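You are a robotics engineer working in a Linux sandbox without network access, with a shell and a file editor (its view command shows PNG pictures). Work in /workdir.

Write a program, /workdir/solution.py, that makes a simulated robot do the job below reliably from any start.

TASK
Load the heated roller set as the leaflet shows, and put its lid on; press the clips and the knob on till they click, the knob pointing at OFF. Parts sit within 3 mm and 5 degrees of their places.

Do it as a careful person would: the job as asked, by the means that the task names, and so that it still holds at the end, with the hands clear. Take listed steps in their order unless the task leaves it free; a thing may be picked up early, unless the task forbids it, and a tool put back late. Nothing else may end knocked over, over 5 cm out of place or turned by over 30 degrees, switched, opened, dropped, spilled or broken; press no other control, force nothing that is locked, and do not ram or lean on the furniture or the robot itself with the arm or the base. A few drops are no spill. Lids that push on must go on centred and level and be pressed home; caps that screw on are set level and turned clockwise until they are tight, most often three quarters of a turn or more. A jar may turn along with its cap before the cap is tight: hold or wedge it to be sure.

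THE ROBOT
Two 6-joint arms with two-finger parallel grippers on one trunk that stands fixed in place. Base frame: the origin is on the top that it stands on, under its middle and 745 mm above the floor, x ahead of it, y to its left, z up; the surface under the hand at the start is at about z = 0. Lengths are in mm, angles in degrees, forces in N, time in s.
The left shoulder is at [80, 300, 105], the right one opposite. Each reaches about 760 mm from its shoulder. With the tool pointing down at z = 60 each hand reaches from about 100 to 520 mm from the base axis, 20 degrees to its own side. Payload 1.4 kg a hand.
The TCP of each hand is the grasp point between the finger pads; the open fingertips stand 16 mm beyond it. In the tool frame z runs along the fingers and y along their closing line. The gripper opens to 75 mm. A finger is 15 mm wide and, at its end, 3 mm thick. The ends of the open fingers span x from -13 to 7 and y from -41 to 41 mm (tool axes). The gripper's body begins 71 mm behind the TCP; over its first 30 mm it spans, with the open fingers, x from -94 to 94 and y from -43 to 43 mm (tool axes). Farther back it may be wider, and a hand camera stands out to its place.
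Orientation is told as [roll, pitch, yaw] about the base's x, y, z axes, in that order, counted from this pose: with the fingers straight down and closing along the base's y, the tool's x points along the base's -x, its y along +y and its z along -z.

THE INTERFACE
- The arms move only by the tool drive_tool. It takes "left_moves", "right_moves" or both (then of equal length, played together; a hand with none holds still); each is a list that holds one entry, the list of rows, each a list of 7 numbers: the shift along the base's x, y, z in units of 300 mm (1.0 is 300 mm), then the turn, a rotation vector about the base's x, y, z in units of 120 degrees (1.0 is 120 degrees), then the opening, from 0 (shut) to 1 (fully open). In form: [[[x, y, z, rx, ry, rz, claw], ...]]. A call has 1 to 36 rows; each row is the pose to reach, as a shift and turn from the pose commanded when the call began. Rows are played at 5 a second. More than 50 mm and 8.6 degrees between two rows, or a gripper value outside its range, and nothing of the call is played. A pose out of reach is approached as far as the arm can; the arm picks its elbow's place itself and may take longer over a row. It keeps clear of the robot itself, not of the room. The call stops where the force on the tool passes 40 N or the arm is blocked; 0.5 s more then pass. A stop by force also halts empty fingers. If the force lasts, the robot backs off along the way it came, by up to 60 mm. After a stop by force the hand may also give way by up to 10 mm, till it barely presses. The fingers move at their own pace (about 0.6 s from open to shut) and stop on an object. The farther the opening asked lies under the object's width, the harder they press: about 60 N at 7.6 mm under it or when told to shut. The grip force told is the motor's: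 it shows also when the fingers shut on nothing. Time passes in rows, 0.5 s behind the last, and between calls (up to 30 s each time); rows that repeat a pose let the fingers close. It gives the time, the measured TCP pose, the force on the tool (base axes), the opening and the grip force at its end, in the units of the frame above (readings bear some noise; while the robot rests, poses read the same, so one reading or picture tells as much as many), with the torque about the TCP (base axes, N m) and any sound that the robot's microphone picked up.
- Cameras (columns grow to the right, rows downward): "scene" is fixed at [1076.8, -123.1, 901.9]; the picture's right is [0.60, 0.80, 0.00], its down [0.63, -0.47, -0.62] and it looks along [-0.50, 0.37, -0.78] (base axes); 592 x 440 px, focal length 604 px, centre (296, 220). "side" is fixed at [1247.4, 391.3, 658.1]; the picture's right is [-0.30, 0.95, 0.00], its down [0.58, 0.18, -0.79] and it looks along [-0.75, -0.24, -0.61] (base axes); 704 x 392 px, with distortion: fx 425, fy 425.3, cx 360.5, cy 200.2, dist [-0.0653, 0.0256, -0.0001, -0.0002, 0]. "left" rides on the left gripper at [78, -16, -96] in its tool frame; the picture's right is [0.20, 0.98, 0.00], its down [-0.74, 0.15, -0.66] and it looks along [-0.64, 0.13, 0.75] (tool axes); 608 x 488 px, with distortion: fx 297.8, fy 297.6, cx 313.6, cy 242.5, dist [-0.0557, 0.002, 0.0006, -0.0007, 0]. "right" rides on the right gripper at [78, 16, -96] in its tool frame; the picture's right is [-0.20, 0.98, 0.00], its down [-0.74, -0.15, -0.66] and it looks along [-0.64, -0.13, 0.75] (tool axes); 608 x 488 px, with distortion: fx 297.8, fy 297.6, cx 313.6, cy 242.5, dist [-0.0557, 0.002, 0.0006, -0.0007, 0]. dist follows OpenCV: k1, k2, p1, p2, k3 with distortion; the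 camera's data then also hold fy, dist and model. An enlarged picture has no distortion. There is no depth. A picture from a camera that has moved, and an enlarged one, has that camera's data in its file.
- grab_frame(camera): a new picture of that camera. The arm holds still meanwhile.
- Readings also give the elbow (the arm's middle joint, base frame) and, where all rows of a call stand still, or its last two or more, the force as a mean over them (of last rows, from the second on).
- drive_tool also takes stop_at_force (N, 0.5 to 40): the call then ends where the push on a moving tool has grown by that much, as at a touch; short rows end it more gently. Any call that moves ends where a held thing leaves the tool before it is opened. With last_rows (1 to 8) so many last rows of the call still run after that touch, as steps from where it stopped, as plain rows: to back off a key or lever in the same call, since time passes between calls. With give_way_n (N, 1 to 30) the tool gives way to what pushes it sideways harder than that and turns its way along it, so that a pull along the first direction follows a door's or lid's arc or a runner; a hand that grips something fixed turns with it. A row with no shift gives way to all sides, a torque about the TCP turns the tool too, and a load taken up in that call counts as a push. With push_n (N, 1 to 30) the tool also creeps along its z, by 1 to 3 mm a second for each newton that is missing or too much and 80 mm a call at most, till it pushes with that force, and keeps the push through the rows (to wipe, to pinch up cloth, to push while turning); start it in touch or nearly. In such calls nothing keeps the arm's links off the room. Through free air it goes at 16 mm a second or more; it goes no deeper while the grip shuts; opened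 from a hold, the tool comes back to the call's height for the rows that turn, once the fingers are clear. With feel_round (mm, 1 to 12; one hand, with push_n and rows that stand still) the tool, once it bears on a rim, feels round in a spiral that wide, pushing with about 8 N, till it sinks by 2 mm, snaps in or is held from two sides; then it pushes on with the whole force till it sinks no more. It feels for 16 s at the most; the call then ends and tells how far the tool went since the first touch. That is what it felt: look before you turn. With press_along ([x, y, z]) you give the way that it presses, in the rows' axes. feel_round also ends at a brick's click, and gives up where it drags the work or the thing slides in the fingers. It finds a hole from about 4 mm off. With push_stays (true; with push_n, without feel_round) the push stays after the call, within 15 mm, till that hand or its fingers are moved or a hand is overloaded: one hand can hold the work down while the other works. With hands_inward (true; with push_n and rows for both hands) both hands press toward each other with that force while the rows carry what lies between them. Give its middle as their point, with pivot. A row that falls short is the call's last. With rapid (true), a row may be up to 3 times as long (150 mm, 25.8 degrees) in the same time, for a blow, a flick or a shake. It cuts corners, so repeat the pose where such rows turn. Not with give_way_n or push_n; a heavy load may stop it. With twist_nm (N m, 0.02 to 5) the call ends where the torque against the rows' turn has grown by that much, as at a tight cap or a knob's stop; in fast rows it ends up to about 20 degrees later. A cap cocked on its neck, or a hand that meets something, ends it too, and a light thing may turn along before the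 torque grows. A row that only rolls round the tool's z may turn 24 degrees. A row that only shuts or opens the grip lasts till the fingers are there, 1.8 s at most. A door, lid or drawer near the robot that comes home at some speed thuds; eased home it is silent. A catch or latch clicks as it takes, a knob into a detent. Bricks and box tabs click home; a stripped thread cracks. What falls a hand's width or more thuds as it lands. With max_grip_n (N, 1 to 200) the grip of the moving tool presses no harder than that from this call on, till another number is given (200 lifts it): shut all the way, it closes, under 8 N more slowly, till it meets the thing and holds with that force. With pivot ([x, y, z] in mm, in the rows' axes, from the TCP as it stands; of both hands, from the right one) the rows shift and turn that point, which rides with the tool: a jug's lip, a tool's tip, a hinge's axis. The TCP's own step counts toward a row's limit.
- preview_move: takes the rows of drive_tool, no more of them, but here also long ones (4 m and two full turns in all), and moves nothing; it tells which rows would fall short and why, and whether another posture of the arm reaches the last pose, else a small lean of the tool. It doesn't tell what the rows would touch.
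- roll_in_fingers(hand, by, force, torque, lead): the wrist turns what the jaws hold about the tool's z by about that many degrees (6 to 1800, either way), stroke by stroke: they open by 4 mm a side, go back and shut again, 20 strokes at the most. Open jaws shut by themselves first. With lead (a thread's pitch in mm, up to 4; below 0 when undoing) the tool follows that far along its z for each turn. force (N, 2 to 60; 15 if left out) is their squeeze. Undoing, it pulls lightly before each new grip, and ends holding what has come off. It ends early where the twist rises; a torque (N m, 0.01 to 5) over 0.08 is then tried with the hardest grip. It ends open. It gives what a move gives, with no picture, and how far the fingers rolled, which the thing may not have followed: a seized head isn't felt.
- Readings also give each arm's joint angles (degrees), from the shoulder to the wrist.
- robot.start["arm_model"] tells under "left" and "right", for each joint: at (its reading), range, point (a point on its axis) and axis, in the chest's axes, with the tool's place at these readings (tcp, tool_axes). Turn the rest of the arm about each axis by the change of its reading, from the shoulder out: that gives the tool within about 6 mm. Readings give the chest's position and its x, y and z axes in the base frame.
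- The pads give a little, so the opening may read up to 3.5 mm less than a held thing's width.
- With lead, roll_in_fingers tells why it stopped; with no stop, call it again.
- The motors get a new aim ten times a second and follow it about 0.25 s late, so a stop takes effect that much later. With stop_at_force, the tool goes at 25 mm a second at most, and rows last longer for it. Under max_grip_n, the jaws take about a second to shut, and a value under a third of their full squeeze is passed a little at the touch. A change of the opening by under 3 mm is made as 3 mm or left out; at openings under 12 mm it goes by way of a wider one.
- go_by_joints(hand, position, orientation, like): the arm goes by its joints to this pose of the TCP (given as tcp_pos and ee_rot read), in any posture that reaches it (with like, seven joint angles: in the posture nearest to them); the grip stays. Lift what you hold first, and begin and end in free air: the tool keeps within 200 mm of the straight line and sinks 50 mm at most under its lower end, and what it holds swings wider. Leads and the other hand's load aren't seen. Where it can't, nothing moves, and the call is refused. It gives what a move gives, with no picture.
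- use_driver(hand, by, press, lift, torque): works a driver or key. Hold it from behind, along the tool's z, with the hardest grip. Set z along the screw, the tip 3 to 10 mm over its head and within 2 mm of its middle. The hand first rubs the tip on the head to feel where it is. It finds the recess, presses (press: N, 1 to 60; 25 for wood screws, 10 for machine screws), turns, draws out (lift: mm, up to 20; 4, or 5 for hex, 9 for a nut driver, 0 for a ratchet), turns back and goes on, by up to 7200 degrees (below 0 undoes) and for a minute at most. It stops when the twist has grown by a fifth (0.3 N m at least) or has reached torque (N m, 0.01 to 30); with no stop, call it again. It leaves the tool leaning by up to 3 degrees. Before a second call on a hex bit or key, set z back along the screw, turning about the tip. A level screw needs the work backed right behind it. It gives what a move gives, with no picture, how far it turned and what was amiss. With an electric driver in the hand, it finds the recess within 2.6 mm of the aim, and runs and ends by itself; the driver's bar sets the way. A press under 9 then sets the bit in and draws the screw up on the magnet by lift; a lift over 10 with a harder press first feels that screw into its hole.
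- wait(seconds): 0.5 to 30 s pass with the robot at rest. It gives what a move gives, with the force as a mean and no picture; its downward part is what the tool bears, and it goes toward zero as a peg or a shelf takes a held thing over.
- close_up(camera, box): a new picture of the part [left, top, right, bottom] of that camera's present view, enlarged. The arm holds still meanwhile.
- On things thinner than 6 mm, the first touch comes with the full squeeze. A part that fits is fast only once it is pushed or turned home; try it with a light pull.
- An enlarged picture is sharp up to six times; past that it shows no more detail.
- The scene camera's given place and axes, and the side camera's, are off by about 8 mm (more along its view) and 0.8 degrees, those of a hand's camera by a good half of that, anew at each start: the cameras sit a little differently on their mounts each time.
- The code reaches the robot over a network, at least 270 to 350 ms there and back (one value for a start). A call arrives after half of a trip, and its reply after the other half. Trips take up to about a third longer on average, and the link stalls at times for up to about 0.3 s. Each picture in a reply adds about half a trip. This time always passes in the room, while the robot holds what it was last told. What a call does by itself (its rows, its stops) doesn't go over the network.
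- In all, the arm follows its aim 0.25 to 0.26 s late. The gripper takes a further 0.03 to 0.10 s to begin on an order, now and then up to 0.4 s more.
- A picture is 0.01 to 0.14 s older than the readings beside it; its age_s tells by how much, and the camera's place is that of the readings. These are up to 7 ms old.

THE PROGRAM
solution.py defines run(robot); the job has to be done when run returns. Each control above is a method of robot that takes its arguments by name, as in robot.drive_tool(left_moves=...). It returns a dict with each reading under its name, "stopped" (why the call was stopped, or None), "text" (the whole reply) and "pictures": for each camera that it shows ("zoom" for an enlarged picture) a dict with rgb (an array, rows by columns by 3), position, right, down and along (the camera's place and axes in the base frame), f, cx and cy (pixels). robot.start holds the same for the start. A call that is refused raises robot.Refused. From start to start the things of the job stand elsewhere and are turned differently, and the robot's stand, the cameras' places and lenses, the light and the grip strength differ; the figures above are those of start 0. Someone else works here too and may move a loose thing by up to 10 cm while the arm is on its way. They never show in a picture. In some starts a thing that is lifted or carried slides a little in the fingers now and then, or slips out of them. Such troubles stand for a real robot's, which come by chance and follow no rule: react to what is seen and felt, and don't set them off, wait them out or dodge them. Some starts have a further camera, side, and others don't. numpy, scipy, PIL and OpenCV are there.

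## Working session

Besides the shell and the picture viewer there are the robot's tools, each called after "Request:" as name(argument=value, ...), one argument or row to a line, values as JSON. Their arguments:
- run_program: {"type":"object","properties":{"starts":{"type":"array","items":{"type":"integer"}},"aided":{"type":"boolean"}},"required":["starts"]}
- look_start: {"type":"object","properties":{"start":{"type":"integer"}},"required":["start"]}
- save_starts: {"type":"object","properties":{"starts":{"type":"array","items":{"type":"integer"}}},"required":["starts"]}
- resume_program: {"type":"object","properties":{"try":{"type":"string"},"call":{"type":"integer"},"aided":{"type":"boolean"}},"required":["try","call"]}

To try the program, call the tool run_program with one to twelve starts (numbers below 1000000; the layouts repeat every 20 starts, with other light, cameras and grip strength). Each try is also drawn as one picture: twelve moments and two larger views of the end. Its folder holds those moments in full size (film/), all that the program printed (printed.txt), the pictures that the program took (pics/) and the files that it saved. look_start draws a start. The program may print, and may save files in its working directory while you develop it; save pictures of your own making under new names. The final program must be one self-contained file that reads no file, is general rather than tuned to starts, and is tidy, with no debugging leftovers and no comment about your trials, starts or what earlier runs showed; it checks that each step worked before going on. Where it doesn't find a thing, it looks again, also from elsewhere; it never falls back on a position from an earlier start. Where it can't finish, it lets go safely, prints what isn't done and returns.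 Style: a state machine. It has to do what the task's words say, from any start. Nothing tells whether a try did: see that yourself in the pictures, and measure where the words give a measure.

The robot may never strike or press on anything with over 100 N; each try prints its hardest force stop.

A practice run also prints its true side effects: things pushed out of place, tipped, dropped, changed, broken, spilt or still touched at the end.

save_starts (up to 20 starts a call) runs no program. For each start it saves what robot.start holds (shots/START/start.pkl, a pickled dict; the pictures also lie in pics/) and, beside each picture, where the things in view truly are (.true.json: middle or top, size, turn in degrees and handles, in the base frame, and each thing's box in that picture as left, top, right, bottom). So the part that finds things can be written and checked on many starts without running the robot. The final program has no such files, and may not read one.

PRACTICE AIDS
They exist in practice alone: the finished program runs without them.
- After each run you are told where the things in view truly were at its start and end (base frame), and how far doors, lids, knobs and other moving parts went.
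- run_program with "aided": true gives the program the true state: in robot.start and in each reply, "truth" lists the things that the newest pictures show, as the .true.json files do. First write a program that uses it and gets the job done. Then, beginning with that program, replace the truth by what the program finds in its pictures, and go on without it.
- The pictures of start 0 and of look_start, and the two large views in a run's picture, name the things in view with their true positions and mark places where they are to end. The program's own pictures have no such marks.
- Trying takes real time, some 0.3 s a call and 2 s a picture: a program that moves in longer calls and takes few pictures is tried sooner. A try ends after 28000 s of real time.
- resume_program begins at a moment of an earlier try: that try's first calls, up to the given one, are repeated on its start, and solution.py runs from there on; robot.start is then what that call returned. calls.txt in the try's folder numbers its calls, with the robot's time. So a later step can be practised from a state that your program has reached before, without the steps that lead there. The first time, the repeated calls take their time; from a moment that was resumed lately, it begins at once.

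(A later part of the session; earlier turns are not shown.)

```bash
cd /workdir && wc -l src/*.py && cat src/p7_task.py
```

```text
   131 src/p1_kin.py
   133 src/p2_arm.py
   251 src/p3_vision.py
   377 src/p4_things.py
   204 src/p5_calibration.py
   288 src/p6_pilot.py
   734 src/p7_task.py
  2118 total


class Job:
    """One part to be put on its seat, which is given in the heater's axes.

    On its way there it may be used for some strokes that draw the lid nearer.
    """

    def __init__(self, make, seat, strokes=0):
        self.make, self.seat, self.strokes = make, Pose(seat), strokes
        self.name = make().name
        self.effort = self.misses = 0


class Loader:
    """The state machine. Each state is a method that returns the next one.

    find_heater -> calibrate -> search, and then for each part:
    choose -> approach -> grasp -> carry -> align -> insert -> release -> (press ->) verify.
    A part that cannot go on as it is held goes from carry to set_down and back to choose.
    The first roller goes from carry to hook and back, till the lid is in reach.
    The lid goes from choose by stretch to grasp, and ends in check_lid.
    A state that is interrupted is followed by recover.
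    """

    MAX_EFFORT, TROUBLE_EFFORT = 160, 10
    BENCH = range(120, 921, 40), range(-60, 341, 40), [MAT]
    # Where the camera looks for parts: x, y, heading, lean, distance.
    SPOTS = [(480, 280, -70, 10, 230), (630, 280, -55, 30, 230), (800, 180, -20, 32, 440),
             (320, 240, -70, 0, 230), (240, 240, -90, 0, 230), (240, 110, -90, 0, 230),
             (330, 110, -70, 0, 230), (450, 40, -40, 20, 230)]

    def __init__(self, robot):
        self.pilot = Pilot(robot)
        self.arm, self.hand, self.heater = self.pilot.arm, self.pilot.hand, self.pilot.heater
        self.things = self.pilot.things
        self.jobs = ([Job(partial(Roller, size), post) for size in range(3)
                      for post in Heater.POSTS[size][::-1]]
                     + [Job(Clip, slot) for slot in Heater.SLOTS]
                     + [Job(Knob, Heater.SPINDLE), Job(Lid, Heater.LID_SEAT)])
        self.job.strokes = 6
        self.part = self.grasp_pose = None
        self.calibrated = False
        self.searches = self.spin = self.gap = 0
        self.pulls = 2

    @property
    def job(self):
        return self.jobs[0]

    @property
    def seat(self):
        return self.heater @ self.job.seat

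    @property
    def offset(self):
        """Where the part is, from its seat."""
        return self.seat.local(self.part.place)

    @property
    def overreach(self):
        """By how much the seat lies farther out than the arm can put a part with ease."""
        return norm((self.seat.place - self.pilot.kin.base)[:2]) - 664

    def loose(self, name=None):
        return [thing for thing in self.things if isinstance(thing, Part) and not thing.carrier
                and name in (None, thing.name)]

    def run(self, state):
        while self.jobs and self.job.effort < self.MAX_EFFORT:
            self.job.effort += 1
            state = self.attempt(state)
        if self.pilot.held:
            self.attempt(self.set_down)
        if self.pilot.held:
            self.attempt(self.put_down)
        self.attempt(self.withdraw)
        if self.jobs:
            print("Not done:", ", ".join(job.name for job in self.jobs))

    def attempt(self, state):
        try:
            return state()
        except (Interrupted, self.pilot.robot.Refused, ValueError, cv2.error) as trouble:
            print(f"{state.__name__}: {trouble}")
            for job in self.jobs[:1]:
                job.effort += self.TROUBLE_EFFORT
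            lost = isinstance(trouble, HeaterLost) or not self.calibrated
            return self.find_heater if lost else self.recover

    # Finding things

    def find_heater(self):
        pilot, calibration = self.pilot, self.pilot.calibration
        seated = [thing.hold.place for thing in self.things if thing.carrier is self.heater]
        filled = [[int(any(norm(post - place) < 1 for place in seated)) for post in row]
                  for row in Heater.POSTS]
        for heading, reach in ((-20, 400), (-20, 340), (5, 400), (-45, 400), (-20, 460)):
            place = pilot.kin.base + turn(2, heading) @ [reach, 0, 240 if seated else 190]
            pilot.go(Pose(place, hand_axes(heading, 22)))
            view, before = pilot.picture(), calibration.x.copy()
            score, calibration.x[calibration.HEATER] = find_heater(view, filled)
            pilot.place_view(view)
            if score > 0.15 and pilot.refit(view, 30):
                if self.heater not in self.things:
                    self.things.append(self.heater)
                return self.recover if self.calibrated else self.calibrate
            calibration.x = before
            pilot.place_view(view)
        raise HeaterLost("the heater is not to be seen")

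    def calibrate(self):
        """Looks at the posts from all sides, which shows how hand and camera truly lie."""
        for x, heading, lean, distance in (
                (20, -40, 20, 260), (0, -85, 15, 240), (60, -30, 45, 280), (90, -10, 55, 230),
                (0, 10, 25, 250), (-30, 40, 15, 230), (-70, -10, 5, 230)):
            view = self.pilot.look_at(self.heater.world([x, 0, 50]), heading, lean, distance)
            self.mind_heater(view)
        self.calibrated = True
        return self.search

    def mind_heater(self, view):
        """Looks at the heater from above if a view should have shown it and did not."""
        if view.heater_due and not view.heater_seen:
            self.check_heater()

    def check_heater(self):
        if not self.pilot.look_at(self.heater.world([10, 0, 50]), -22, 18, 260).heater_seen:
            raise HeaterLost("the heater is not where it was")

    def search(self):
        """Looks over the bench till it has seen all the parts that are still to go on."""
        spots = self.SPOTS
        if self.part:
            spots = sorted(spots, key=lambda spot: norm(self.part.place[:2] - spot[:2]))
        swing, views = (0, 35, -30)[self.searches % 3], []
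        self.searches += 1
        for x, y, heading, lean, distance in spots:
            view = self.pilot.look_at(np.array([x, y, 30]), heading + swing, lean + abs(swing) / 3,
                                      distance)
            views.append(view)
            self.review(view)
            for job in {job.name: job for job in self.missing()}.values():
                self.discover(view, job.make, *self.BENCH)
            self.mind_heater(view)
            if not self.missing():
                break
        for view, size in product(views, range(3)):
            if any(job.name == Roller(size).name for job in self.missing()):
                self.discover(view, partial(FallenRoller, size), *self.BENCH)
        if self.job.make is Lid and self.missing():
            x, y, z = self.seat.place
            view = self.pilot.look_at(self.seat.place + 60 * Z, swing - 20, 20, 330)
            self.discover(view, Lid, [x], [y], [z, z + Roller.HEIGHT])
        if not self.loose(self.job.name):
            raise Interrupted(f"no {self.job.name} was found")
        return self.choose

    def missing(self):
        return [job for job in self.jobs
                if len(self.loose(job.name)) < sum(other.name == job.name for other in self.jobs)]

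    def discover(self, view, make, *grid):
        """Adds the parts of one kind that a view shows standing near the places of a grid."""
        probe, found, tiles = make(), [], np.array(list(product(*grid)))
        reach = np.minimum(probe.RANGE, 4 * (view.place[2] - tiles[:, 2] - probe.bounds[1, 2]))
        near = norm(tiles - view.place) < reach
        for tile in tiles[near & view.shows(tiles + probe.bounds.mean(0))]:
            if probe.hunt(view, tile, 20, probe.CELL, probe.TURN_STEP) > 0.2:
                found.append((probe.refine(view), probe + 0))
        for _, pose in sorted(found, key=lambda item: -item[0]):
            part = make()
            part.move_to(pose)
            if all(thing.distances(part.world(part.skin)).min() > -3 for thing in self.things):
                fitting, in_sight = part.fit([view], self.things, reach=0.75 * part.CELL)
                if fitting > 0.7 and in_sight > 0.6:
                    self.things.append(part)

    def locate(self, view, part):
        """Fits a loose part; tells whether it is there, or None if it is hidden."""
        before, standing = part + 0, part.axes[2, 2] > 0.99
        if standing:
            height = MAT if part.place[2] < MAT + 6 else part.place[2]
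            part.move_to(Pose([*part.place[:2], height], turn(2, bearing(part.axes[:, 0]))))
        level = part + 0
        fitting, in_sight = part.fit([view], self.things)
        if standing and fitting < 0.85 and in_sight > 0.6:
            first = part + 0
            part.move_to(level)
            part.refine(view)
            rival = part.fit([view], self.things)
            if rival[0] > max(fitting + 0.1, 0.68) and rival[1] > 0.6:
                return True
            part.move_to(first)
        if fitting > 0.55 and in_sight > 0.35:
            return True
        part.move_to(before)
        return False if in_sight > 0.7 and fitting < 0.35 else None

    def review(self, view):
        """Forgets the loose parts that are no longer where they were; tells whether all are."""
        gone = [part for part in self.loose() if norm(part.place - view.place) < part.RANGE - 90
                and self.locate(view, part) is False]
        for part in gone:
            self.things.remove(part)
        return not gone

    def forget(self, why):
        """Drops the part from what is known, so that it is searched for."""
        if self.part in self.things:
            self.things.remove(self.part)
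        raise Interrupted(f"the {self.part.name} {why}")

    def confirm(self, view):
        """Makes sure that a view shows the part and its neighbours where they were."""
        if not self.review(view):
            raise Interrupted("things are not where they were")
        if not self.locate(view, self.part):
            self.forget("is not where it was")

    def tell_ends(self):
        """Finds out which way a fallen roller lies: its top has a white dot, its foot a bore."""
        pilot, fallen = self.pilot, self.part
        outward = bearing(fallen.middle - pilot.kin.base)
        along = outward + wrap(bearing(fallen.axes[:, 2]) - outward, 180)
        marks = np.vstack([circle(0 * Z, radius, 8, ANY)[:, :3]
                           for radius in (1.5, fallen.radius - 2.5)])
        for heading, lean in product(along + np.array([0, 30, -30]), (15, 40)):
            self.confirm(pilot.look_at(fallen.middle, heading, lean, 190))
            view = pilot.picture(fallen.middle, 60)
            ends = [fallen, fallen @ Pose(fallen.HEIGHT * Z, turn(1, 180))]
            near, far = sorted(ends, key=lambda end: end.local(view.place)[2])
            eye, spots = near.local(view.place), near.world(marks)
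            if -eye[2] > 0.3 * norm(eye) and fallen.in_sight(spots, view, self.things).all():
                whiteness = view.sample(view.rgb, view.pixels(spots)).min(-1)
                centre, face = np.median(whiteness.reshape(2, -1), 1)
                print("ends", centre, face, eye)
                self.things[self.things.index(fallen)] = self.part = Roller(fallen.colour)
                self.part.move_to(far if centre > 1.2 * face else near)
                return self.choose
        self.forget("does not show its ends")

    # Fetching a part

    def putting_scores(self, part):
        """How well each of a part's grasps does at the seat, in the best of its like turns."""
        grasps, spins, _ = part.grasps()
        if self.job.strokes:
            return 30 * (abs(grasps.axes[..., 2, 2] + np.cos(np.radians(30))) < 0.02)
        before = part + 0
        part.move_to(self.seat + -200 * Z)
        scores = self.pilot.rate((self.seat + part.DEPTHS[1] * Z) @ grasps,
                                 part.HOVER + 5 - part.DEPTHS[1], part.width + part.RELEASE)
        part.move_to(before)
        alike = (spins[0][:, None] - spins[0]) % part.SYMMETRY == 0
        return np.where(alike, scores[:, None], -100).max(-1)

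    def best_grasp(self, part, putting, gap=16):
        """The score and pose of the best grasp among those with a putting score."""
        grasps, _, drawbacks = part.grasps()
        usable = putting > 0
        grasps = grasps[usable]
        rise = 110 if isinstance(part, Lid) and part.place[2] < Heater.DECK - 10 else 38
        taking = self.pilot.rate(part @ grasps, rise, part.width + gap)
        if not (taking > 0).any():
            return 0, None
        eyes = (part @ grasps + 15 * Z).world(self.pilot.calibration.mount_place)
        hidden = np.any([shaded(other.local(eyes * 0 + part.middle), other.local(eyes),
                                other.solids, 6) for other in self.things if other is not part], 0)
        scores = (taking > 0) * (80 + taking + (putting - drawbacks)[usable] - 10 * hidden)
        return scores.max(), grasps[scores.argmax()]

    def choose(self):
        """Picks the part and the grasp that leave most room where it lies and where it goes.

        A part that sits badly on the heater comes first.
        """
        parts = self.loose(self.job.name)
        if not parts:
            return self.search
        if self.overreach > 0 and self.pulls:
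            return self.pull_heater
        parts = ([part for part in parts if part.place[2] > Heater.DECK - 10]
                 or [part for part in parts if part.axes[2, 2] > 0.5] or parts)
        if isinstance(parts[0], FallenRoller):
            self.part = parts[0]
            return self.tell_ends
        direct = self.putting_scores(parts[0])
        for self.gap, putting in product((16, 8), (direct, np.ones_like(direct))):
            choices = [(*self.best_grasp(part, putting, self.gap), part) for part in parts]
            score, self.grasp_pose, self.part = max(choices, key=lambda choice: choice[0])
            if score:
                return self.approach
        if isinstance(self.part, Lid):
            return self.stretch
        self.forget("is out of reach")

    def approach(self):
        pilot, part, planned = self.pilot, self.part, self.part + 0
        self.arm.opening = part.width + self.gap
        pilot.go(part @ self.grasp_pose + 38 * Z)
        self.confirm(pilot.look())
        change = planned.inverse() @ part
        if norm(change.place) > 6 or norm(spin_of(change.axes)) > 8:
            return self.choose
        if self.gap < 16:
            pilot.settle(part @ self.grasp_pose + 28 * Z, within=1, tries=3)
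        pilot.slide(part @ self.grasp_pose)
        if not self.review(pilot.look()):
            raise Interrupted("things are not where they were")
        pilot.settle(part @ self.grasp_pose, within=1.3, tries=3)
        return self.grasp

    # Things that lie far
< truncated lines 324-413 >
... reach by its handle, with the held roller as a hook."""
        pilot = self.pilot
        self.job.strokes -= 1
        lid = self.sight_lid()
        lack = self.plan_pinch(lid)[1]
        pose, stroke = self.plan_hook(lid) if lack > 8 - self.job.strokes else (None, None)
        if pose is None:
            self.job.strokes = 0
            return self.carry
        pilot.go(pose + 14 * Z)
        pilot.settle(pose, self.part.hold.place, within=2.5, tries=3, height=0.7)
        print("hooked", (self.hand @ self.part.hold).place - (pose @ self.part.hold).place)
        way = stroke / norm(stroke)
        pilot.slide(pose + stroke, speed=6, push=1.6 * way - 0.9 * Z)
        print("swept", (self.hand @ self.part.hold).place - (pose @ self.part.hold).place - stroke)
        lid.place = lid.place + stroke - 10 * way
        pilot.slide(self.hand + (5 * Z - 14 * way))
        pilot.rise(135)
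        return self.carry

    def stretch(self):
        """Reaches for a far lid. If it is too far, the last roller comes off to hook it anew."""
        pilot = self.pilot
        lid = self.part = self.sight_lid()
        pose, lack = self.plan_pinch(lid)
        if lack > 50:
            roller = [thing for thing in self.things if isinstance(thing, Roller)][-1]
            self.jobs.insert(0, Job(partial(Roller, roller.colour), roller.hold.place, 4))
            roller.attach(None)
            self.jobs[1].effort += 3 * self.TROUBLE_EFFORT
            return self.choose
        self.arm.opening = lid.width + 16
        pilot.travel(pilot.calibration.solve(pose)[0] - 18 * SHOULDER + 38 * WRIST)
        self.confirm(pilot.look())
        pose, lack = self.plan_pinch(lid)
        if lack > 50:
            return self.stretch
        pilot.go(pose + 14 * Z)
        if pilot.settle(pose, Hand.TIP * Z, within=3, tries=6, height=0.8) > 6:
            raise Interrupted("the hand does not come to its place")
        print("pinched", self.hand.world(Hand.TIP * Z) - pose.world(Hand.TIP * Z))
        return self.grasp

    # Carrying a part

    def grasp(self):
        pilot, part = self.pilot, self.part
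        pilot.grip(0)
        if not part.width - part.GIVE < self.arm.width < part.width + 4:
            raise Interrupted(f"the fingers did not close on the {part.name}")
        part.squeeze(self.hand)
        self.arm.payload = part.weight
        pilot.slide(self.hand + 25 * Z)
        return self.carry

    def check_hold(self, view):
        """Measures how the part lies between the fingers, taking it as unmoved if that fits."""
        part, best = self.part, 0.4
        if self.arm.width < part.width - part.GIVE:
            raise Interrupted(f"the {part.name} slipped out")
        if part.bounds[1, 2] < 40:
            view = self.pilot.picture(part.middle, 28)
        before, found = part + 0, None
        near, far = [1.5, 0.7, 1.5, 0.6, 1.2, part.TWIST], [6, 1.5, 6, 1, 10, 3 * part.TWIST]
        for spread, reach, slid in ((near, 3, 0), (far, 10, 0), (far, 10, 9), (far, 10, 18)):
            part.move_to(before + -slid * Z)
            fitting, _ = part.fit([view], self.things, np.array(spread), self.hand.axes, reach)
            if fitting > best + 0.15:
                best, found = fitting, part + 0
            if best > 0.85:
                break
        part.move_to(found or before)
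        part.attach(self.hand)
        if part.held_badly or not (found or isinstance(part, Lid)):
            raise Interrupted(f"the {part.name} is not between the fingers as it should be")

    def rests(self):
        """Where the part may be set down on the mat.

        The lid may also rest across the rollers, and a roller that is held flat on its side.
        """
        part = self.part
        spots = np.array(list(product(range(215, 381, 20), range(50, 300, 33), range(0, 360, 20))))
        rests = Pose(spots * [1, 1, 0] + MAT * Z, turn(2, spots[:, 2]))
        if isinstance(part, Roller) and abs(part.hold.axes[2, 2]) < 0.45:
            return rests @ part.on_its_side @ Pose(axes=turn(2, -bearing(part.hold.axes[2])))
        if not isinstance(part, Lid):
            return rests
        top = self.heater @ Pose([Heater.LID_SEAT + [0, -6, Roller.HEIGHT]] * 2, turn(2, [90, -90]))
        return Pose(np.r_[rests.place, top.place], np.r_[rests.axes, top.axes])

    def retaking(self, rest, putting):
        """The score of the best grasp that the held part would allow on a rest."""
        part, held = self.part, self.part + 0
        part.attach(None)
        part.move_to(rest)
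        score = self.best_grasp(part, putting)[0]
        part.move_to(held)
        part.attach(self.hand)
        return score

    def set_down(self):
        """Puts the part down to take it anew, if it can in a way that brings it to its seat."""
        pilot, part, rests = self.pilot, self.part, self.rests()
        poses = rests @ part.hold.inverse() + 20 * Z
        q = pilot.calibration.solve(poses)[0]
        easy = (q[:, 0] < 58) & (q[:, 2] < 146) & (abs(q[:, 4] - 90) < 58)
        scores = np.zeros(len(q))
        scores[easy] = pilot.rate(poses[easy] + -6 * Z, 30, part.width + 16, loaded=True)
        direct, order = self.putting_scores(part), np.argsort(-scores)[:(scores > 0).sum()]
        for putting in (direct, np.ones_like(direct)):
            retakes = ((self.retaking(rests[i], putting), i) for i in order)
            choices = list(islice(((score + scores[i], i) for score, i in retakes if score), 15))
            for _, i in sorted(choices, reverse=True):
                if pilot.route(q[i]):
                    return self.lower(rests[i])
        raise Interrupted(f"there is no room to set the {part.name} down")

    def lower(self, rest):
        pilot, part = self.pilot, self.part
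        pose = rest @ part.hold.inverse()
        pilot.go(pose + 20 * Z)
        pilot.settle(pose + 10 * Z, part.hold.place, 2, 2, part.LEVER)
        pilot.slide(pose + -1 * Z, speed=6)
        self.let_go(16)
        part.move_to(Pose([*part.place[:2], rest.place[2]], rest.axes))
        self.back_off()
        self.review(pilot.look_at(part.middle, bearing(part.place - pilot.kin.base), 0, 280))
        return self.choose

    def let_go(self, gap):
        if self.arm.payload:
            self.arm.payload = 0.0
            self.pilot.drive([self.arm.q])
        self.part.attach(None)
        self.pilot.grip(self.arm.width + gap + 1.5)

    def back_off(self):
        self.pilot.rise(self.part.place[2] + self.part.bounds[1, 2] + 15)

    # Putting it on

    def tool_for(self, height, spin_by=None):
        """The tool pose that holds the part upright at a height over its seat.

        After each miss it lies a little farther aside, on a spiral.
        """
        axes = turn(2, self.spin if spin_by is None else spin_by)
        aside = 1.1 * np.sqrt(self.job.misses % 9) * turn(2, 137.5 * self.job.misses) @ X
        return self.seat @ Pose(aside + height * Z, axes) @ self.part.hold.inverse()

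    def settle_at(self, height, within, tries):
        part = self.part
        return self.pilot.settle(self.tool_for(height), part.hold.place, within, tries, part.LEVER)

    def carry(self):
        pilot, part = self.pilot, self.part
        if part.held_badly:
            return self.set_down
        if self.job.strokes:
            return self.hook
        spins = np.arange(0, 360, part.SYMMETRY)
        scores = pilot.rate(self.tool_for(part.DEPTHS[1], spins), part.HOVER - part.DEPTHS[1],
                            part.width + part.RELEASE)
        if scores.max() < 0:
            return self.set_down
        self.spin = spins[scores.argmax()]
        if not isinstance(part, Lid):
            over = self.tool_for(part.HOVER + 16)
            back = over.axes[:, 2] * [1, 1, 0]
            pilot.go(over + -100 * back * norm(back))
            view = pilot.look()
            self.check_hold(view)
            self.mind_heater(view)
        return self.align

    def align(self):
        pilot, part = self.pilot, self.part
        pilot.go(self.tool_for(part.HOVER))
        self.check_hold(pilot.look())
        for height in part.STOPS:
            self.settle_at(self.offset[2] - 4, 2, 2)
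            pilot.slide(self.tool_for(height))
            if self.offset[2] > height + 9:
                return self.release
            self.check_hold(pilot.look())
        if self.settle_at(part.ENTRY + 3.5, 0.45 + 0.45 * part.LEVER, 5) > 2 + 2 * part.LEVER:
            raise Interrupted("the hand does not come to its place")
        return self.insert

    def insert(self):
        pilot, part = self.pilot, self.part
        self.arm.clicked = False
        heights = np.arange(part.DEPTHS[0], part.DEPTHS[1] + 1, 2.0)
        roomy = pilot.rate(self.tool_for(0) + heights[:, None] * Z, 0, part.width + part.RELEASE)
        self.settle_at(part.ENTRY - 5, 0, 1)
        pilot.slide(self.tool_for(min(heights[roomy > 0], default=heights[-1])), speed=8)
        pilot.calibration.doubt_heater(0.3)
        print("inserted", self.offset, min(heights[roomy > 0], default=heights[-1]))
        if isinstance(part, Lid):
            return self.release
        if self.offset[2] > part.ENGAGED or norm(self.offset[:2]) > 9:
            self.job.misses += 1
            pilot.slide(self.hand + (part.HOVER - self.offset[2]) * Z)
            if self.job.misses % 3 == 0:
                self.check_heater()
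                return self.carry
            return self.align
        if isinstance(part, Knob):
            self.push_home(self.hand + (1 - self.offset[2]) * Z)
        return self.release

    def push_home(self, pose):
        """Presses toward a pose, harder and harder and rocking at last, till it clicks."""
        for force, rock in ((12, 0), (22, 0), (31, 0), (38, 0), (38, 2), (38, -2), (43, 0)):
            q = self.pilot.calibration.solve(pose @ Pose(axes=turn(1, rock)))[0]
            if self.arm.clicked or self.arm.follow([q], -force * Z):
                break
            self.pilot.sync(); print('pushed', force, self.arm.force, self.hand.place - pose.place, self.arm.clicked)
        self.pilot.drive([self.arm.q])

    def release(self):
        part = self.part
        self.let_go(part.RELEASE)
        if isinstance(part, Lid):
            self.back_off()
            return self.check_lid
        part.move_to(self.seat)
        part.attach(self.heater)
        self.back_off()
        return self.press if part.CLICKS and not self.arm.clicked else self.verify

    def press(self):
        """Takes the part anew, with the hand nearly upright, and presses it home."""
        pilot, part = self.pilot, self.part
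        self.arm.opening = part.width + 6
        pilot.go(self.seat @ part.PRESS + 22 * Z)
        pilot.look()
        if not self.is_seated(pilot.picture(part.middle, 35), 6):
            return self.verify
        pose = self.seat @ part.PRESS
        pilot.settle(pose + 15 * Z, within=0.9, tries=3)
        pilot.slide(pose, speed=6)
        if self.hand.place[2] > pose.place[2] + 7:
            raise Interrupted(f"a finger landed on the {part.name}")
        pilot.grip(0)
        if abs(self.arm.width - part.width) > 5:
            raise Interrupted(f"the fingers did not close on the {part.name}")
        self.push_home(pose)
        if not self.arm.clicked:
            raise Interrupted(f"the {part.name} did not click")
        return self.release

    def is_seated(self, view, within=4):
        """Whether a view shows the part on its seat, give or take some mm."""
        part = self.part
        part.move_to(self.seat)
        fitting, in_sight = part.fit([view], self.things, np.array([1.5, 1.5, 4, 1.5, 1.5, 3]))
        swing = norm(spin_of(self.seat.axes.T @ part.axes))
        print("seated", part.name, round(fitting, 2), round(in_sight, 2), self.offset, spin_of(self.seat.axes.T @ part.axes))
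        return fitting > 0.55 and in_sight > 0.3 and abs(self.offset).max() < within and swing < 8

    def verify(self):
        """Looks whether the part sits on its seat; one that sits askew is taken anew."""
        pilot, part, views = self.pilot, self.part, []
        for heading in (None, -50, 10, -20):
            pilot.sync()
            view = pilot.look() if heading is None else pilot.look_at(part.middle, heading, 20, 180)
            views.append(pilot.picture(part.middle, 28) if isinstance(part, Knob) else view)
            if self.is_seated(views[-1], 4 if self.arm.clicked or not part.CLICKS else 6):
                return self.press if part.CLICKS and not self.arm.clicked else self.next_job
        part.attach(None)
        for rise in (0, 10, 20):
            part.move_to(self.seat + rise * Z)
            fitting, in_sight = part.fit(views[1:], self.things, np.array([5, 5, 6, 10, 10, 10]),
                                         reach=10)
            if fitting > 0.7 and in_sight > 0.8:
                return self.choose
        self.forget("is not on its seat")

    def check_lid(self):
        """Measures from two sides how the lid sits; unless it sits well it is taken anew."""
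        pilot, lid = self.pilot, self.part
        views = [pilot.look_at(self.seat.place + 50 * Z, heading, 15, 300) for heading in (-70, 20)]
        for view in views:
            self.locate(view, lid)
        fitting, _ = lid.fit(views, self.things, np.array([4, 4, 4, 2, 2, 3]))
        print("lid", fitting, self.offset, spin_of(self.seat.axes.T @ lid.axes))
        if fitting < 0.55:
            self.forget("is not where it was let go")
        if self.offset[2] > 2.2 or lid.axes[2, 2] < np.cos(np.radians(1.5)):
            return self.choose
        lid.move_to(Pose([*lid.place[:2], Heater.DECK], turn(2, bearing(lid.axes[:, 0]))))
        lid.fit(views, self.things, np.array([3, 3, 0.5, 0.15, 0.15, 2]))
        print("lid level", self.offset, spin_of(self.seat.axes.T @ lid.axes))
        if norm(self.offset[:2]) > (2 if self.job.effort < self.MAX_EFFORT / 2 else 2.8):
            return self.choose
        return self.next_job

    def next_job(self):
        self.jobs.pop(0)
        self.part = None
        return self.choose

    # Troubles and the end

    def recover(self):
        pilot, part = self.pilot, self.part
        if pilot.held and self.arm.width > part.width - part.GIVE:
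            pilot.rise(130)
            return self.carry
        if pilot.held:
            self.things.remove(part)
        self.arm.payload = 0.0
        pilot.grip(max(self.arm.opening, self.arm.width + 6))
        pilot.rise(135)
        return self.verify if part in self.things and part.carrier else self.search

    def put_down(self):
        self.pilot.sink()
        self.let_go(16)

    def withdraw(self):
        self.pilot.grip(max(self.arm.opening, self.arm.width + 6))
        self.pilot.rise(170)
        self.pilot.go(Pose(self.pilot.kin.base + [300, 0, 220], hand_axes(-10, 15)))


def run(robot):
    loader = Loader(robot)
    loader.run(loader.find_heater)
```

```bash
cd /workdir && cat src/p6_pilot.py && cat src/p2_arm.py
```

```text
class Hand(Pose):
    """The gripper's shape in tool axes, and its true pose."""

    # Sections through a finger: z, least x, greatest x, thickness.
    FINGER = np.array([[16, -5, 5, 3], [11, -9, 6, 4], [6, -13, 6.5, 5.2], [-4, -22, 8, 7.7],
                       [-15, -31, 9.5, 10.5], [-28, -41, 11, 14], [-42, -52, 13, 17.5],
                       [-62, -90, 16, 23]])
    TIP = 16.0
    LENS, CAMERA = np.array([-0.64, 0.13, 0.75]), np.array([86, -17.5, -105])

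    def finger(self, opening, side):
        return np.array([[[x, side * (opening / 2 + y), z] for y in (0, thickness)
                          for x in np.linspace(least, most, 4)]
                         for z, least, most, thickness in self.FINGER])

    def outlines(self, opening):
        """Convex bodies that hide the scene from the hand's camera."""
        fingers = [self.finger(opening, side) for side in (-1, 1)]
        body = np.array(list(product((-90, 18), (-62, 62), (-60, -90))))
        pieces = [finger[span] for finger in fingers for span in (slice(0, 4), slice(3, 8))]
        return [self.world(piece.reshape(-1, 3)) for piece in pieces + [body]]

    def spheres(self, opening):
        """Middles, radii, and how much a millimetre of room counts at each."""
        fingers = np.concatenate([self.finger(opening, side) for side in (-1, 1)], 1)
        body = product(np.linspace(-90, 12, 5), np.linspace(-40, 40, 5), (-70, -100))
        cube = np.array(list(product((-11, 0, 11), repeat=3))) @ turn(1, -40).T
        stalk = np.linspace([-5, 0, -125], self.CAMERA, 7)
        groups = [(fingers[:5].reshape(-1, 3), 0, 4), (fingers[5:].reshape(-1, 3), 0, 1),
                  (list(body), 4, 1), (self.CAMERA + cube, 4, 1), (stalk, 7, 1),
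                  ([[-44, 0, -125]], 32, 1), ([[-44, 0, -166]], 36, 1)]
        return np.array([[*middle, radius, worth] for middles, radius, worth in groups
                         for middle in middles])


class Pilot:
    """Moves the hand among the things in true poses, and looks at them."""

    ROOM_WANTED = 15.0
    JOINT_SETS = np.array(list(product((0, 1), repeat=6)))

    def __init__(self, robot):
        self.robot, self.arm, self.hand, self.heater = robot, Arm(robot), Hand(), Heater()
        self.kin = self.arm.kin
        self.calibration = Calibration(self.kin, robot.start, self.heater)
        self.bench = Thing([box((-500, 1500), (-900, 900), (-100, MAT)),
                            box((-200, 75), (-300, 300), (0, 110)), cylinder(0, 0, 55, (0, 900)),
                            cylinder(*self.kin.base[:2], 76, (0, 150))])
        self.leaflet = Thing([box((-185, 260), (-400, -120), (0, 110)),
                              box((-185, 260), (-400, -160), (110, 350))])
        self.leaflet.attach(self.heater)
        self.things = []
        self.sync()

    @property
    def held(self):
        return [thing for thing in self.things if thing.carrier is self.hand]

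    def sync(self):
        """Brings the hand and all that is carried up to date."""
        self.hand.move_to(self.calibration.tool(self.arm.q, self.arm.load()))
        for thing in self.things + [self.leaflet]:
            if thing.carrier:
                thing.move_to(thing.carrier @ thing.hold)

    def picture(self, point=None, half=0):
        """The whole view of the hand's camera, or so many mm round a point, enlarged."""
        lens = self.robot.start["pictures"]["left"]
        size = np.array(lens["rgb"].shape[1::-1])
        middle = span = size / 2
        if half:
            x, y, depth = self.calibration.camera(self.hand).local(point)
            span = span * np.clip(lens["f"] * half / depth / span[1], 0.2, 1)
            middle = np.array([lens["cx"], lens["cy"]]) + lens["f"] * np.array([x, y]) / depth
            middle = np.clip(middle, span, size - span)
        frame = np.r_[middle - span, middle + span].astype(int).tolist()
        picture = self.robot.close_up(camera="left", box=frame)["pictures"]["zoom"]
        self.arm.q = self.arm.sharpen(self.arm.q, *self.calibration.reported_tool(picture), 0.05)
        view = View(picture, self.arm.q, self.arm.load(), self.arm.width)
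        self.calibration.travel(view.q)
        self.place_view(view)
        return view

    def place_view(self, view):
        self.calibration.place_view(view)
        self.sync()
        view.mask(self.hand.outlines(view.width))

    def look(self):
        """Takes a picture and, where it shows the heater, corrects the calibration by it."""
        view, calibration = self.picture(), self.calibration
        view.heater_due = len(landmarks(self.heater, view, self.things)[0]) > 70
        view.heater_seen = calibration.update(view, self.things, widest=8)
        if view.heater_due and not view.heater_seen:
            view.heater_seen = self.refit(view, 4, farthest=10)
        self.place_view(view)
        return view

    def refit(self, view, doubt, farthest=np.inf):
        """Fits the heater anew, as if it might have shifted by some mm; tells whether it fits."""
        calibration = self.calibration
        state, cov, before = calibration.x.copy(), calibration.cov.copy(), self.heater.place
        calibration.doubt_heater(doubt)
        fits = calibration.update(view, self.things, align_colours(calibration, view, self.things))
        fits = fits and norm(self.heater.place - before) < farthest
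        if not fits:
            calibration.x, calibration.cov = state, cov
        self.place_view(view)
        return fits

    def shape(self, q, opening, loaded):
        """The spheres of the hand, the forearm and, if loaded, what is held, at joint angles."""
        spheres = self.hand.spheres(opening)
        for thing in self.held if loaded else []:
            skin = thing.hold.world(thing.skin)
            spheres = np.vstack([spheres, np.c_[skin, np.tile([0, 1.5], (len(skin), 1))]])
        tool = self.calibration.tool(q)
        middles = tool.place[:, None] + spheres[:, :3] @ np.swapaxes(tool.axes, 1, 2)
        joints, lines = self.kin.chain(q)[:2]
        motor = joints[:, 4:5] + 45 * lines[:, 4:5]
        forearm = np.linspace(joints[:, 3], joints[:, 2], 4, axis=1)
        return (np.concatenate([middles, motor, forearm], 1),
                np.r_[spheres[:, 3], 34, 42, 36, 36, 45], np.r_[spheres[:, 4], np.ones(5)])

    def room(self, q, opening=None, loaded=True, without=()):
        """How far the hand keeps from everything at each row of joint angles, 30 at the most."""
        middles, radii, worth = self.shape(q, self.arm.width if opening is None else opening, loaded)
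        shoulder, elbow = np.moveaxis(self.kin.chain(q)[0][:, None, 1:3], 2, 0)
        along = ((middles - shoulder) * (elbow - shoulder)).sum(-1) / self.kin.links[0] ** 2
        gaps = norm(middles - shoulder - np.clip(along, 0, 1)[..., None] * (elbow - shoulder)) - 35
        gaps[:, -4:] = 80
        for thing in [self.bench, self.leaflet] + self.things:
            if thing.carrier is not self.hand and thing not in without:
                local = thing.local(middles)
                outside = np.maximum(thing.bounds[0] - local, local - thing.bounds[1]).max(-1)
                near = outside < radii + 30 / worth
                gaps[near] = np.minimum(gaps[near], distances(local[near], thing.solids))
        return np.minimum(((gaps - radii) * worth).min(1), 30)

    def ease(self, q):
        """How comfortable postures are: nothing for a straight wrist and a bent elbow."""
        return -(0.05 * abs(q[..., 4] - 90) + 0.03 * abs(q[..., 5])
                 + 0.5 * np.maximum(0, 48 - q[..., 2]))

    def rate(self, poses, rise, opening, loaded=False):
        """Scores poses that the hand comes down to from a rise above; below 0 is no good."""
        (low, short), (high, high_short) = (self.calibration.solve(poses + up * Z)
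                                            for up in (0, rise))
        fine = (np.maximum(short, high_short) < 0.1) & (np.minimum(low, high)[..., 2] > 34)
        scores = np.full(fine.shape, -100.0)
        if fine.any():
            room = np.minimum(*(self.room(q[fine], opening, loaded) for q in (low, high)))
            comfort = np.minimum(self.ease(low[fine]), self.ease(high[fine]))
            scores[fine] = np.where(room > 4, np.minimum(room, 22) + 30 + comfort, room - 5)
        return scores

    def drive(self, rows, push=0 * Z, learn=False):
        stopped = self.arm.follow(rows, push, learn)
        self.sync()
        if stopped:
            raise Interrupted(f"the arm was stopped: {stopped}")

    def raised(self, q, level):
        """A path up from q, till the hand and what it holds are above a level.

        It is straight, unless that is out of reach; then the arm rises by its shoulder.
        """
        middles, radii, _ = self.shape(q[None], self.arm.width, True)
        rises = np.linspace(0, max(0, level - (middles[0, :, 2] - radii).min()), 8)[:, None]
        path = self.calibration.solve(self.calibration.tool(q) + rises * Z)[0]
        return path if path[-1, 2] > 26 else q - rises / 10 * SHOULDER

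    def rise(self, level, speed=14):
        self.drive(self.arm.paced(self.raised(self.arm.q, level), speed))

    def is_clear(self, path):
        """Whether a path has the room wanted, or gains it quickly from its ends."""
        room = self.room(path)
        gone = np.r_[0, np.cumsum(norm(np.diff(self.kin.pose(path)[0], axis=0)))]
        wanted = np.minimum(np.minimum(room[0] + 0.4 * gone, room[-1] + 0.4 * (gone[-1] - gone)),
                            self.ROOM_WANTED)
        return (room > wanted - 1).all()

    def route(self, goal):
        """The rows of a clear way to joint angles: up as far as needed, across, and down."""
        ends = self.kin.pose(np.array([self.arm.q, goal]))[1]
        halfway = Rotation.from_matrix(ends).mean().as_matrix()
        homes = self.calibration.solve(Pose(self.kin.base + [[270, -90, 250], [310, -70, 250]],
                                            [halfway, hand_axes(-13, 35)]))[0]
        for detour, level in product(([], [homes[0]], [homes[1]]), (0, 65, 95, 135, 175)):
            up, down = self.raised(self.arm.q, level), self.raised(goal, level)[::-1]
            stops = [up[-1], *detour, down[0]]
            across = np.vstack([np.linspace(a, b, int(abs(b - a).max() / 3) + 3)
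                                for a, b in zip(stops, stops[1:])])
            upright = all(self.room(leg).min() > min(self.room(leg[[end]])[0], 5) - 2
                          for leg, end in ((up, 0), (down, -1)))
            if upright and self.is_clear(across):
                return [self.arm.paced(leg, speed, ease=True)
                        for leg, speed in ((up, 25), (across, 40), (down, 22))
                        if abs(leg[-1] - leg[0]).max() > 0.3] + [goal]
        return None

    def travel(self, goal):
        if not self.arm.aim_known:
            self.rise(135)
            self.arm.anchor(self.arm.q)
        rows = self.route(goal)
        if rows is None:
            raise Interrupted("there is no clear way")
        self.drive(np.vstack(rows), learn=not self.arm.payload)

    def go(self, pose):
        self.travel(self.calibration.solve(pose)[0])

    def slide(self, pose, speed=12, push=0 * Z):
        """Goes straight to a pose."""
        now, shares = self.calibration.tool(self.arm.q), np.linspace(0, 1, 8)[:, None]
        swings = Rotation.from_rotvec(shares * spin_of(pose.axes @ now.axes.T), degrees=True)
        line = Pose(now.place + shares * (pose.place - now.place), swings.as_matrix() @ now.axes)
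        self.drive(self.arm.paced(self.calibration.solve(line)[0], speed, ease=True), push)

    def settle(self, pose, point=0 * Z, within=0.6, tries=5, lever=0.35, height=0.35):
        """Brings a point on the tool to its place for a pose, by as few joints as will do.

        Gives by how much it is still off.
        """
        care = np.array([1, 1, height, 0.35, 0.35, lever])

        def miss(now):
            return care * np.r_[pose.world(point) - now.world(point),
                                spin_of(pose.axes @ now.axes.T)]

        for left in range(tries, -1, -1):
            off = norm(miss(self.hand)[[0, 1, 2, 5]])
            if off < within or not left:
                return off
            now = self.calibration.tool(self.arm.q)
            true = self.arm.q + self.calibration.joint_error(self.kin.weight(self.arm.q))
            moves = care[:, None] * self.kin.jacobian(true, now.world(point))
            moves = moves * self.JOINT_SETS[:, None]
            back = np.swapaxes(moves, 1, 2)
            steps = np.linalg.solve(back @ moves + 0.1 * np.eye(6), back @ miss(now)[:, None])
            scatter = norm(norm(back) * self.arm.SCATTER)
            costs = (norm(miss(now) - (moves @ steps)[..., 0]) ** 2 + 0.3 * scatter ** 2
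                     + 0.1 * norm(steps[..., 0]) ** 2)
            self.drive([self.arm.q + steps[costs[1:].argmin() + 1, :, 0]], learn=tries > 1)

    def drag(self, shift):
        """Draws what the fingers hold over the bench, pulling as hard as it takes."""
        start, way, force = self.hand + 0, shift / norm(shift), 9.0
        for _ in range(16):
            gone = (self.hand.place - start.place) @ way
            step = min(10, norm(shift) - gone)
            if step < 2.5 or force > 26:
                break
            self.slide(start + (gone + step) * way, speed=4, push=force * way)
            force += 0.3 * (gone + step - (self.hand.place - start.place) @ way)
        self.drive([self.arm.q])

    def sink(self):
        """Goes down till what is held rests on something."""
        start = self.hand + 0
        for depth in range(10, int(start.place[2]), 10):
            self.slide(start + -depth * Z, speed=6)
            if self.hand.place[2] > start.place[2] - depth + 7:
                break

    def grip(self, opening):
        self.arm.grip(opening)
        self.sync()

    def look_at(self, target, heading, lean, distance=230):
        """Looks at a point, as nearly from a heading, lean and distance as reach and room allow."""
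        changes = np.array(list(product(range(-60, 61, 15), range(-24, 41, 8), (-40, 0, 40, 90))))
        axes = hand_axes(heading + changes[:, 0], lean + changes[:, 1])
        sight = turn(1, 20) @ self.hand.LENS
        spots = self.calibration.mount_place + (distance + changes[:, 2:]) * sight
        q, short = self.calibration.solve(Pose(target - (axes @ spots[..., None])[..., 0], axes))
        order = [i for i in np.argsort(norm(changes / [20, 8, 45])) if short[i] < 0.1]
        for first in range(0, len(order), 30):
            batch = q[order[first:first + 30]]
            roomy = batch[self.room(batch) > 22]
            if len(roomy):
                self.travel(roomy[0])
                break
        return self.look()


class Interrupted(Exception):
    """A step did not go as planned; the state machine decides what comes next."""


class HeaterLost(Interrupted):
    """The heater is not where it was."""


class Arm:
    """Drives the soft joints, adding to each aim what friction will take off it.

    All joint angles here are readings, not true angles.
    """

    STIFFNESS = np.radians([80, 80, 80, 10, 10, 10])
    FRICTION = np.array([[0.6, 0.25, 0.05, 1.0, 1.1, 0.8], [0.6, 0.75, 0.5, 1.0, 1.1, 0.8]])
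    FRICTION_PER_LOAD = np.array([0, 0.13, 0.15, 0.2, 0.2, 0.2])
    SCATTER = np.array([0.07, 0.2, 0.35, 0.25, 0.12, 0.13])
    LAG_ROWS = np.array([0.3, 0.3, 0.3, 0.7, 0.7, 0.7])
    MAX_OPENING = 75.0

    def __init__(self, robot):
        self.robot = robot
        self.kin = Kinematics(robot.start)
        self.friction = self.FRICTION.copy()
        self.opening, self.payload = self.MAX_OPENING, 0.0
        self.clicked = False
        self.read(robot.start)
        self.aim = self.q
        self.aim_known = False

    def read(self, reply):
        self.width = reply["left_gripper_width"]
        self.force = np.array(reply["left_contact_force"])
        self.reply = reply
        self.clicked |= any(word in str(reply.get("heard")) for word in ("snap", "click"))
        rough = np.array(reply["left_joint angles"])[self.kin.USED]
        self.q = self.sharpen(rough, reply["left_tcp_pos"], self.kin.pose(rough)[1], 1.0)

    def sharpen(self, q, place, axes, trust):
        """Joint angles near q that fit a reported tool pose."""
        for _ in range(2):
            now, now_axes = self.kin.pose(q)
            scale = np.repeat([0.3, 1 / trust], 3)
            jacobian = self.kin.jacobian(q) * scale[:, None]
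            miss = np.r_[place - now, spin_of(axes @ now_axes.T)] * scale
            q = q + np.linalg.solve(jacobian.T @ jacobian + 0.3 * np.eye(6), jacobian.T @ miss)
        return q

    def strides(self, path, shift):
        """The length of each step of a joint path in rows that shift the tool so far at most."""
        places, axes = self.kin.pose(path)
        swings = norm(spin_of(axes[1:] @ np.swapaxes(axes[:-1], 1, 2)))
        return np.maximum(norm(np.diff(places, axis=0)) / shift, swings / 7.2)

    def send(self, aims):
        """Plays joint aims as rows; returns why the arm was stopped, if it was."""
        rows = [self.aim]
        for aim in np.clip(aims, *self.kin.limits.T):
            parts = int(10.6 * self.strides(np.linspace(rows[-1], aim, 13), 42).max()) + 1
            rows += list(np.linspace(rows[-1], aim, parts + 1)[1:])
        for first in range(1, len(rows), 36):
            chunk = np.array(rows[first:first + 36])
            origin, origin_axes = self.kin.pose(self.aim)
            places, axes = self.kin.pose(chunk)
            table = np.c_[(places - origin) / 300, spin_of(axes @ origin_axes.T) / 120,
                          np.full(len(chunk), self.opening / self.MAX_OPENING)]
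            self.read(self.robot.drive_tool(left_moves=[table.tolist()]))
            self.aim = chunk[-1]
            if self.reply["stopped"] or "out of reach" in self.reply["text"]:
                self.aim, self.aim_known = self.q, False
                return self.reply["stopped"] or "a pose was out of reach"
        return None

    def anchor(self, q):
        """Goes to q by an absolute order, after which the aim is known again."""
        place, axes = self.kin.pose(q)
        angles = Rotation.from_matrix(axes @ turn(1, 180)).as_euler("xyz", degrees=True)
        self.read(self.robot.go_by_joints(hand="left", position=place.tolist(),
                                          orientation=angles.tolist()))
        self.aim, self.aim_known = q, True

    def load(self):
        """The torque that the arm's weight and the motors leave on each joint's friction."""
        return self.kin.weight(self.q) - self.STIFFNESS * (self.aim - self.q)

    def offsets(self, q, ways, push):
        """What to add to the aim for joints to slide their ways (0: to rest) and to push."""
        grown = self.FRICTION_PER_LOAD * abs(self.kin.weight(q))
        rising, falling = self.friction[0] + grown, self.friction[1] + grown
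        points, lines, place, _ = self.kin.chain(q)
        torque = np.cross(lines, place[..., None, :] - points) @ (push + self.payload * Z) / 1000
        return (rising - falling) / 2 + ways * (rising + falling) / 2 + torque / self.STIFFNESS

    def follow(self, path, push=0 * Z, learn=False):
        """Follows joint angles, one row each, and comes to rest with the joints unstrained.

        In free air it may learn from how far each joint fell short.
        """
        path = np.vstack([self.q, path])
        steps = np.diff(path, axis=0)
        way, run, ways = np.zeros(6), np.zeros(6), []
        for step in steps:
            run = np.where(step * run > 0, run + step, step)
            way = np.where(abs(run) > 0.05, np.sign(run), way)
            ways.append(way)
        leads = self.LAG_ROWS * (steps[1:] + steps[:-1]) / 2
        rows = np.vstack([path[0], path[1:-1] + leads, [path[-1]] * 4])
        ways = np.array([ways[0], *ways, way, way, 0 * way])
        stopped = self.send(rows + self.offsets(rows, ways, push))
        if learn and not stopped:
            joints = np.flatnonzero(abs(run) > (0.05 if len(steps) == 1 else 1))
            short = np.clip((path[-1] - self.q) * way, -0.6, 0.6)
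            stuck = (self.q - path[0]) * way < 0.04
            gain = np.where(stuck, 1, 0.35 if len(steps) == 1 else 0.15)
            self.friction[(way[joints] < 0).astype(int), joints] += (gain * short)[joints]
            self.friction = np.clip(self.friction, self.FRICTION - 0.7, self.FRICTION + 0.9)
        return stopped

    def paced(self, path, speed, ease=False):
        """Resamples a dense joint path into rows, at a tool speed in mm a row."""
        total = np.r_[0, np.cumsum(self.strides(path, speed) + 1e-6)]
        shares = np.ones(int(np.ceil(total[-1] + ease)))
        if ease:
            shares[-2:] = [0.65, 0.3][-len(shares):]
        marks = np.cumsum(shares) / shares.sum() * total[-1]
        return np.stack([np.interp(marks, total, joint) for joint in path.T], -1)

    def grip(self, opening):
        self.opening = float(np.clip(opening, 0, self.MAX_OPENING))
        self.send([self.aim])
```

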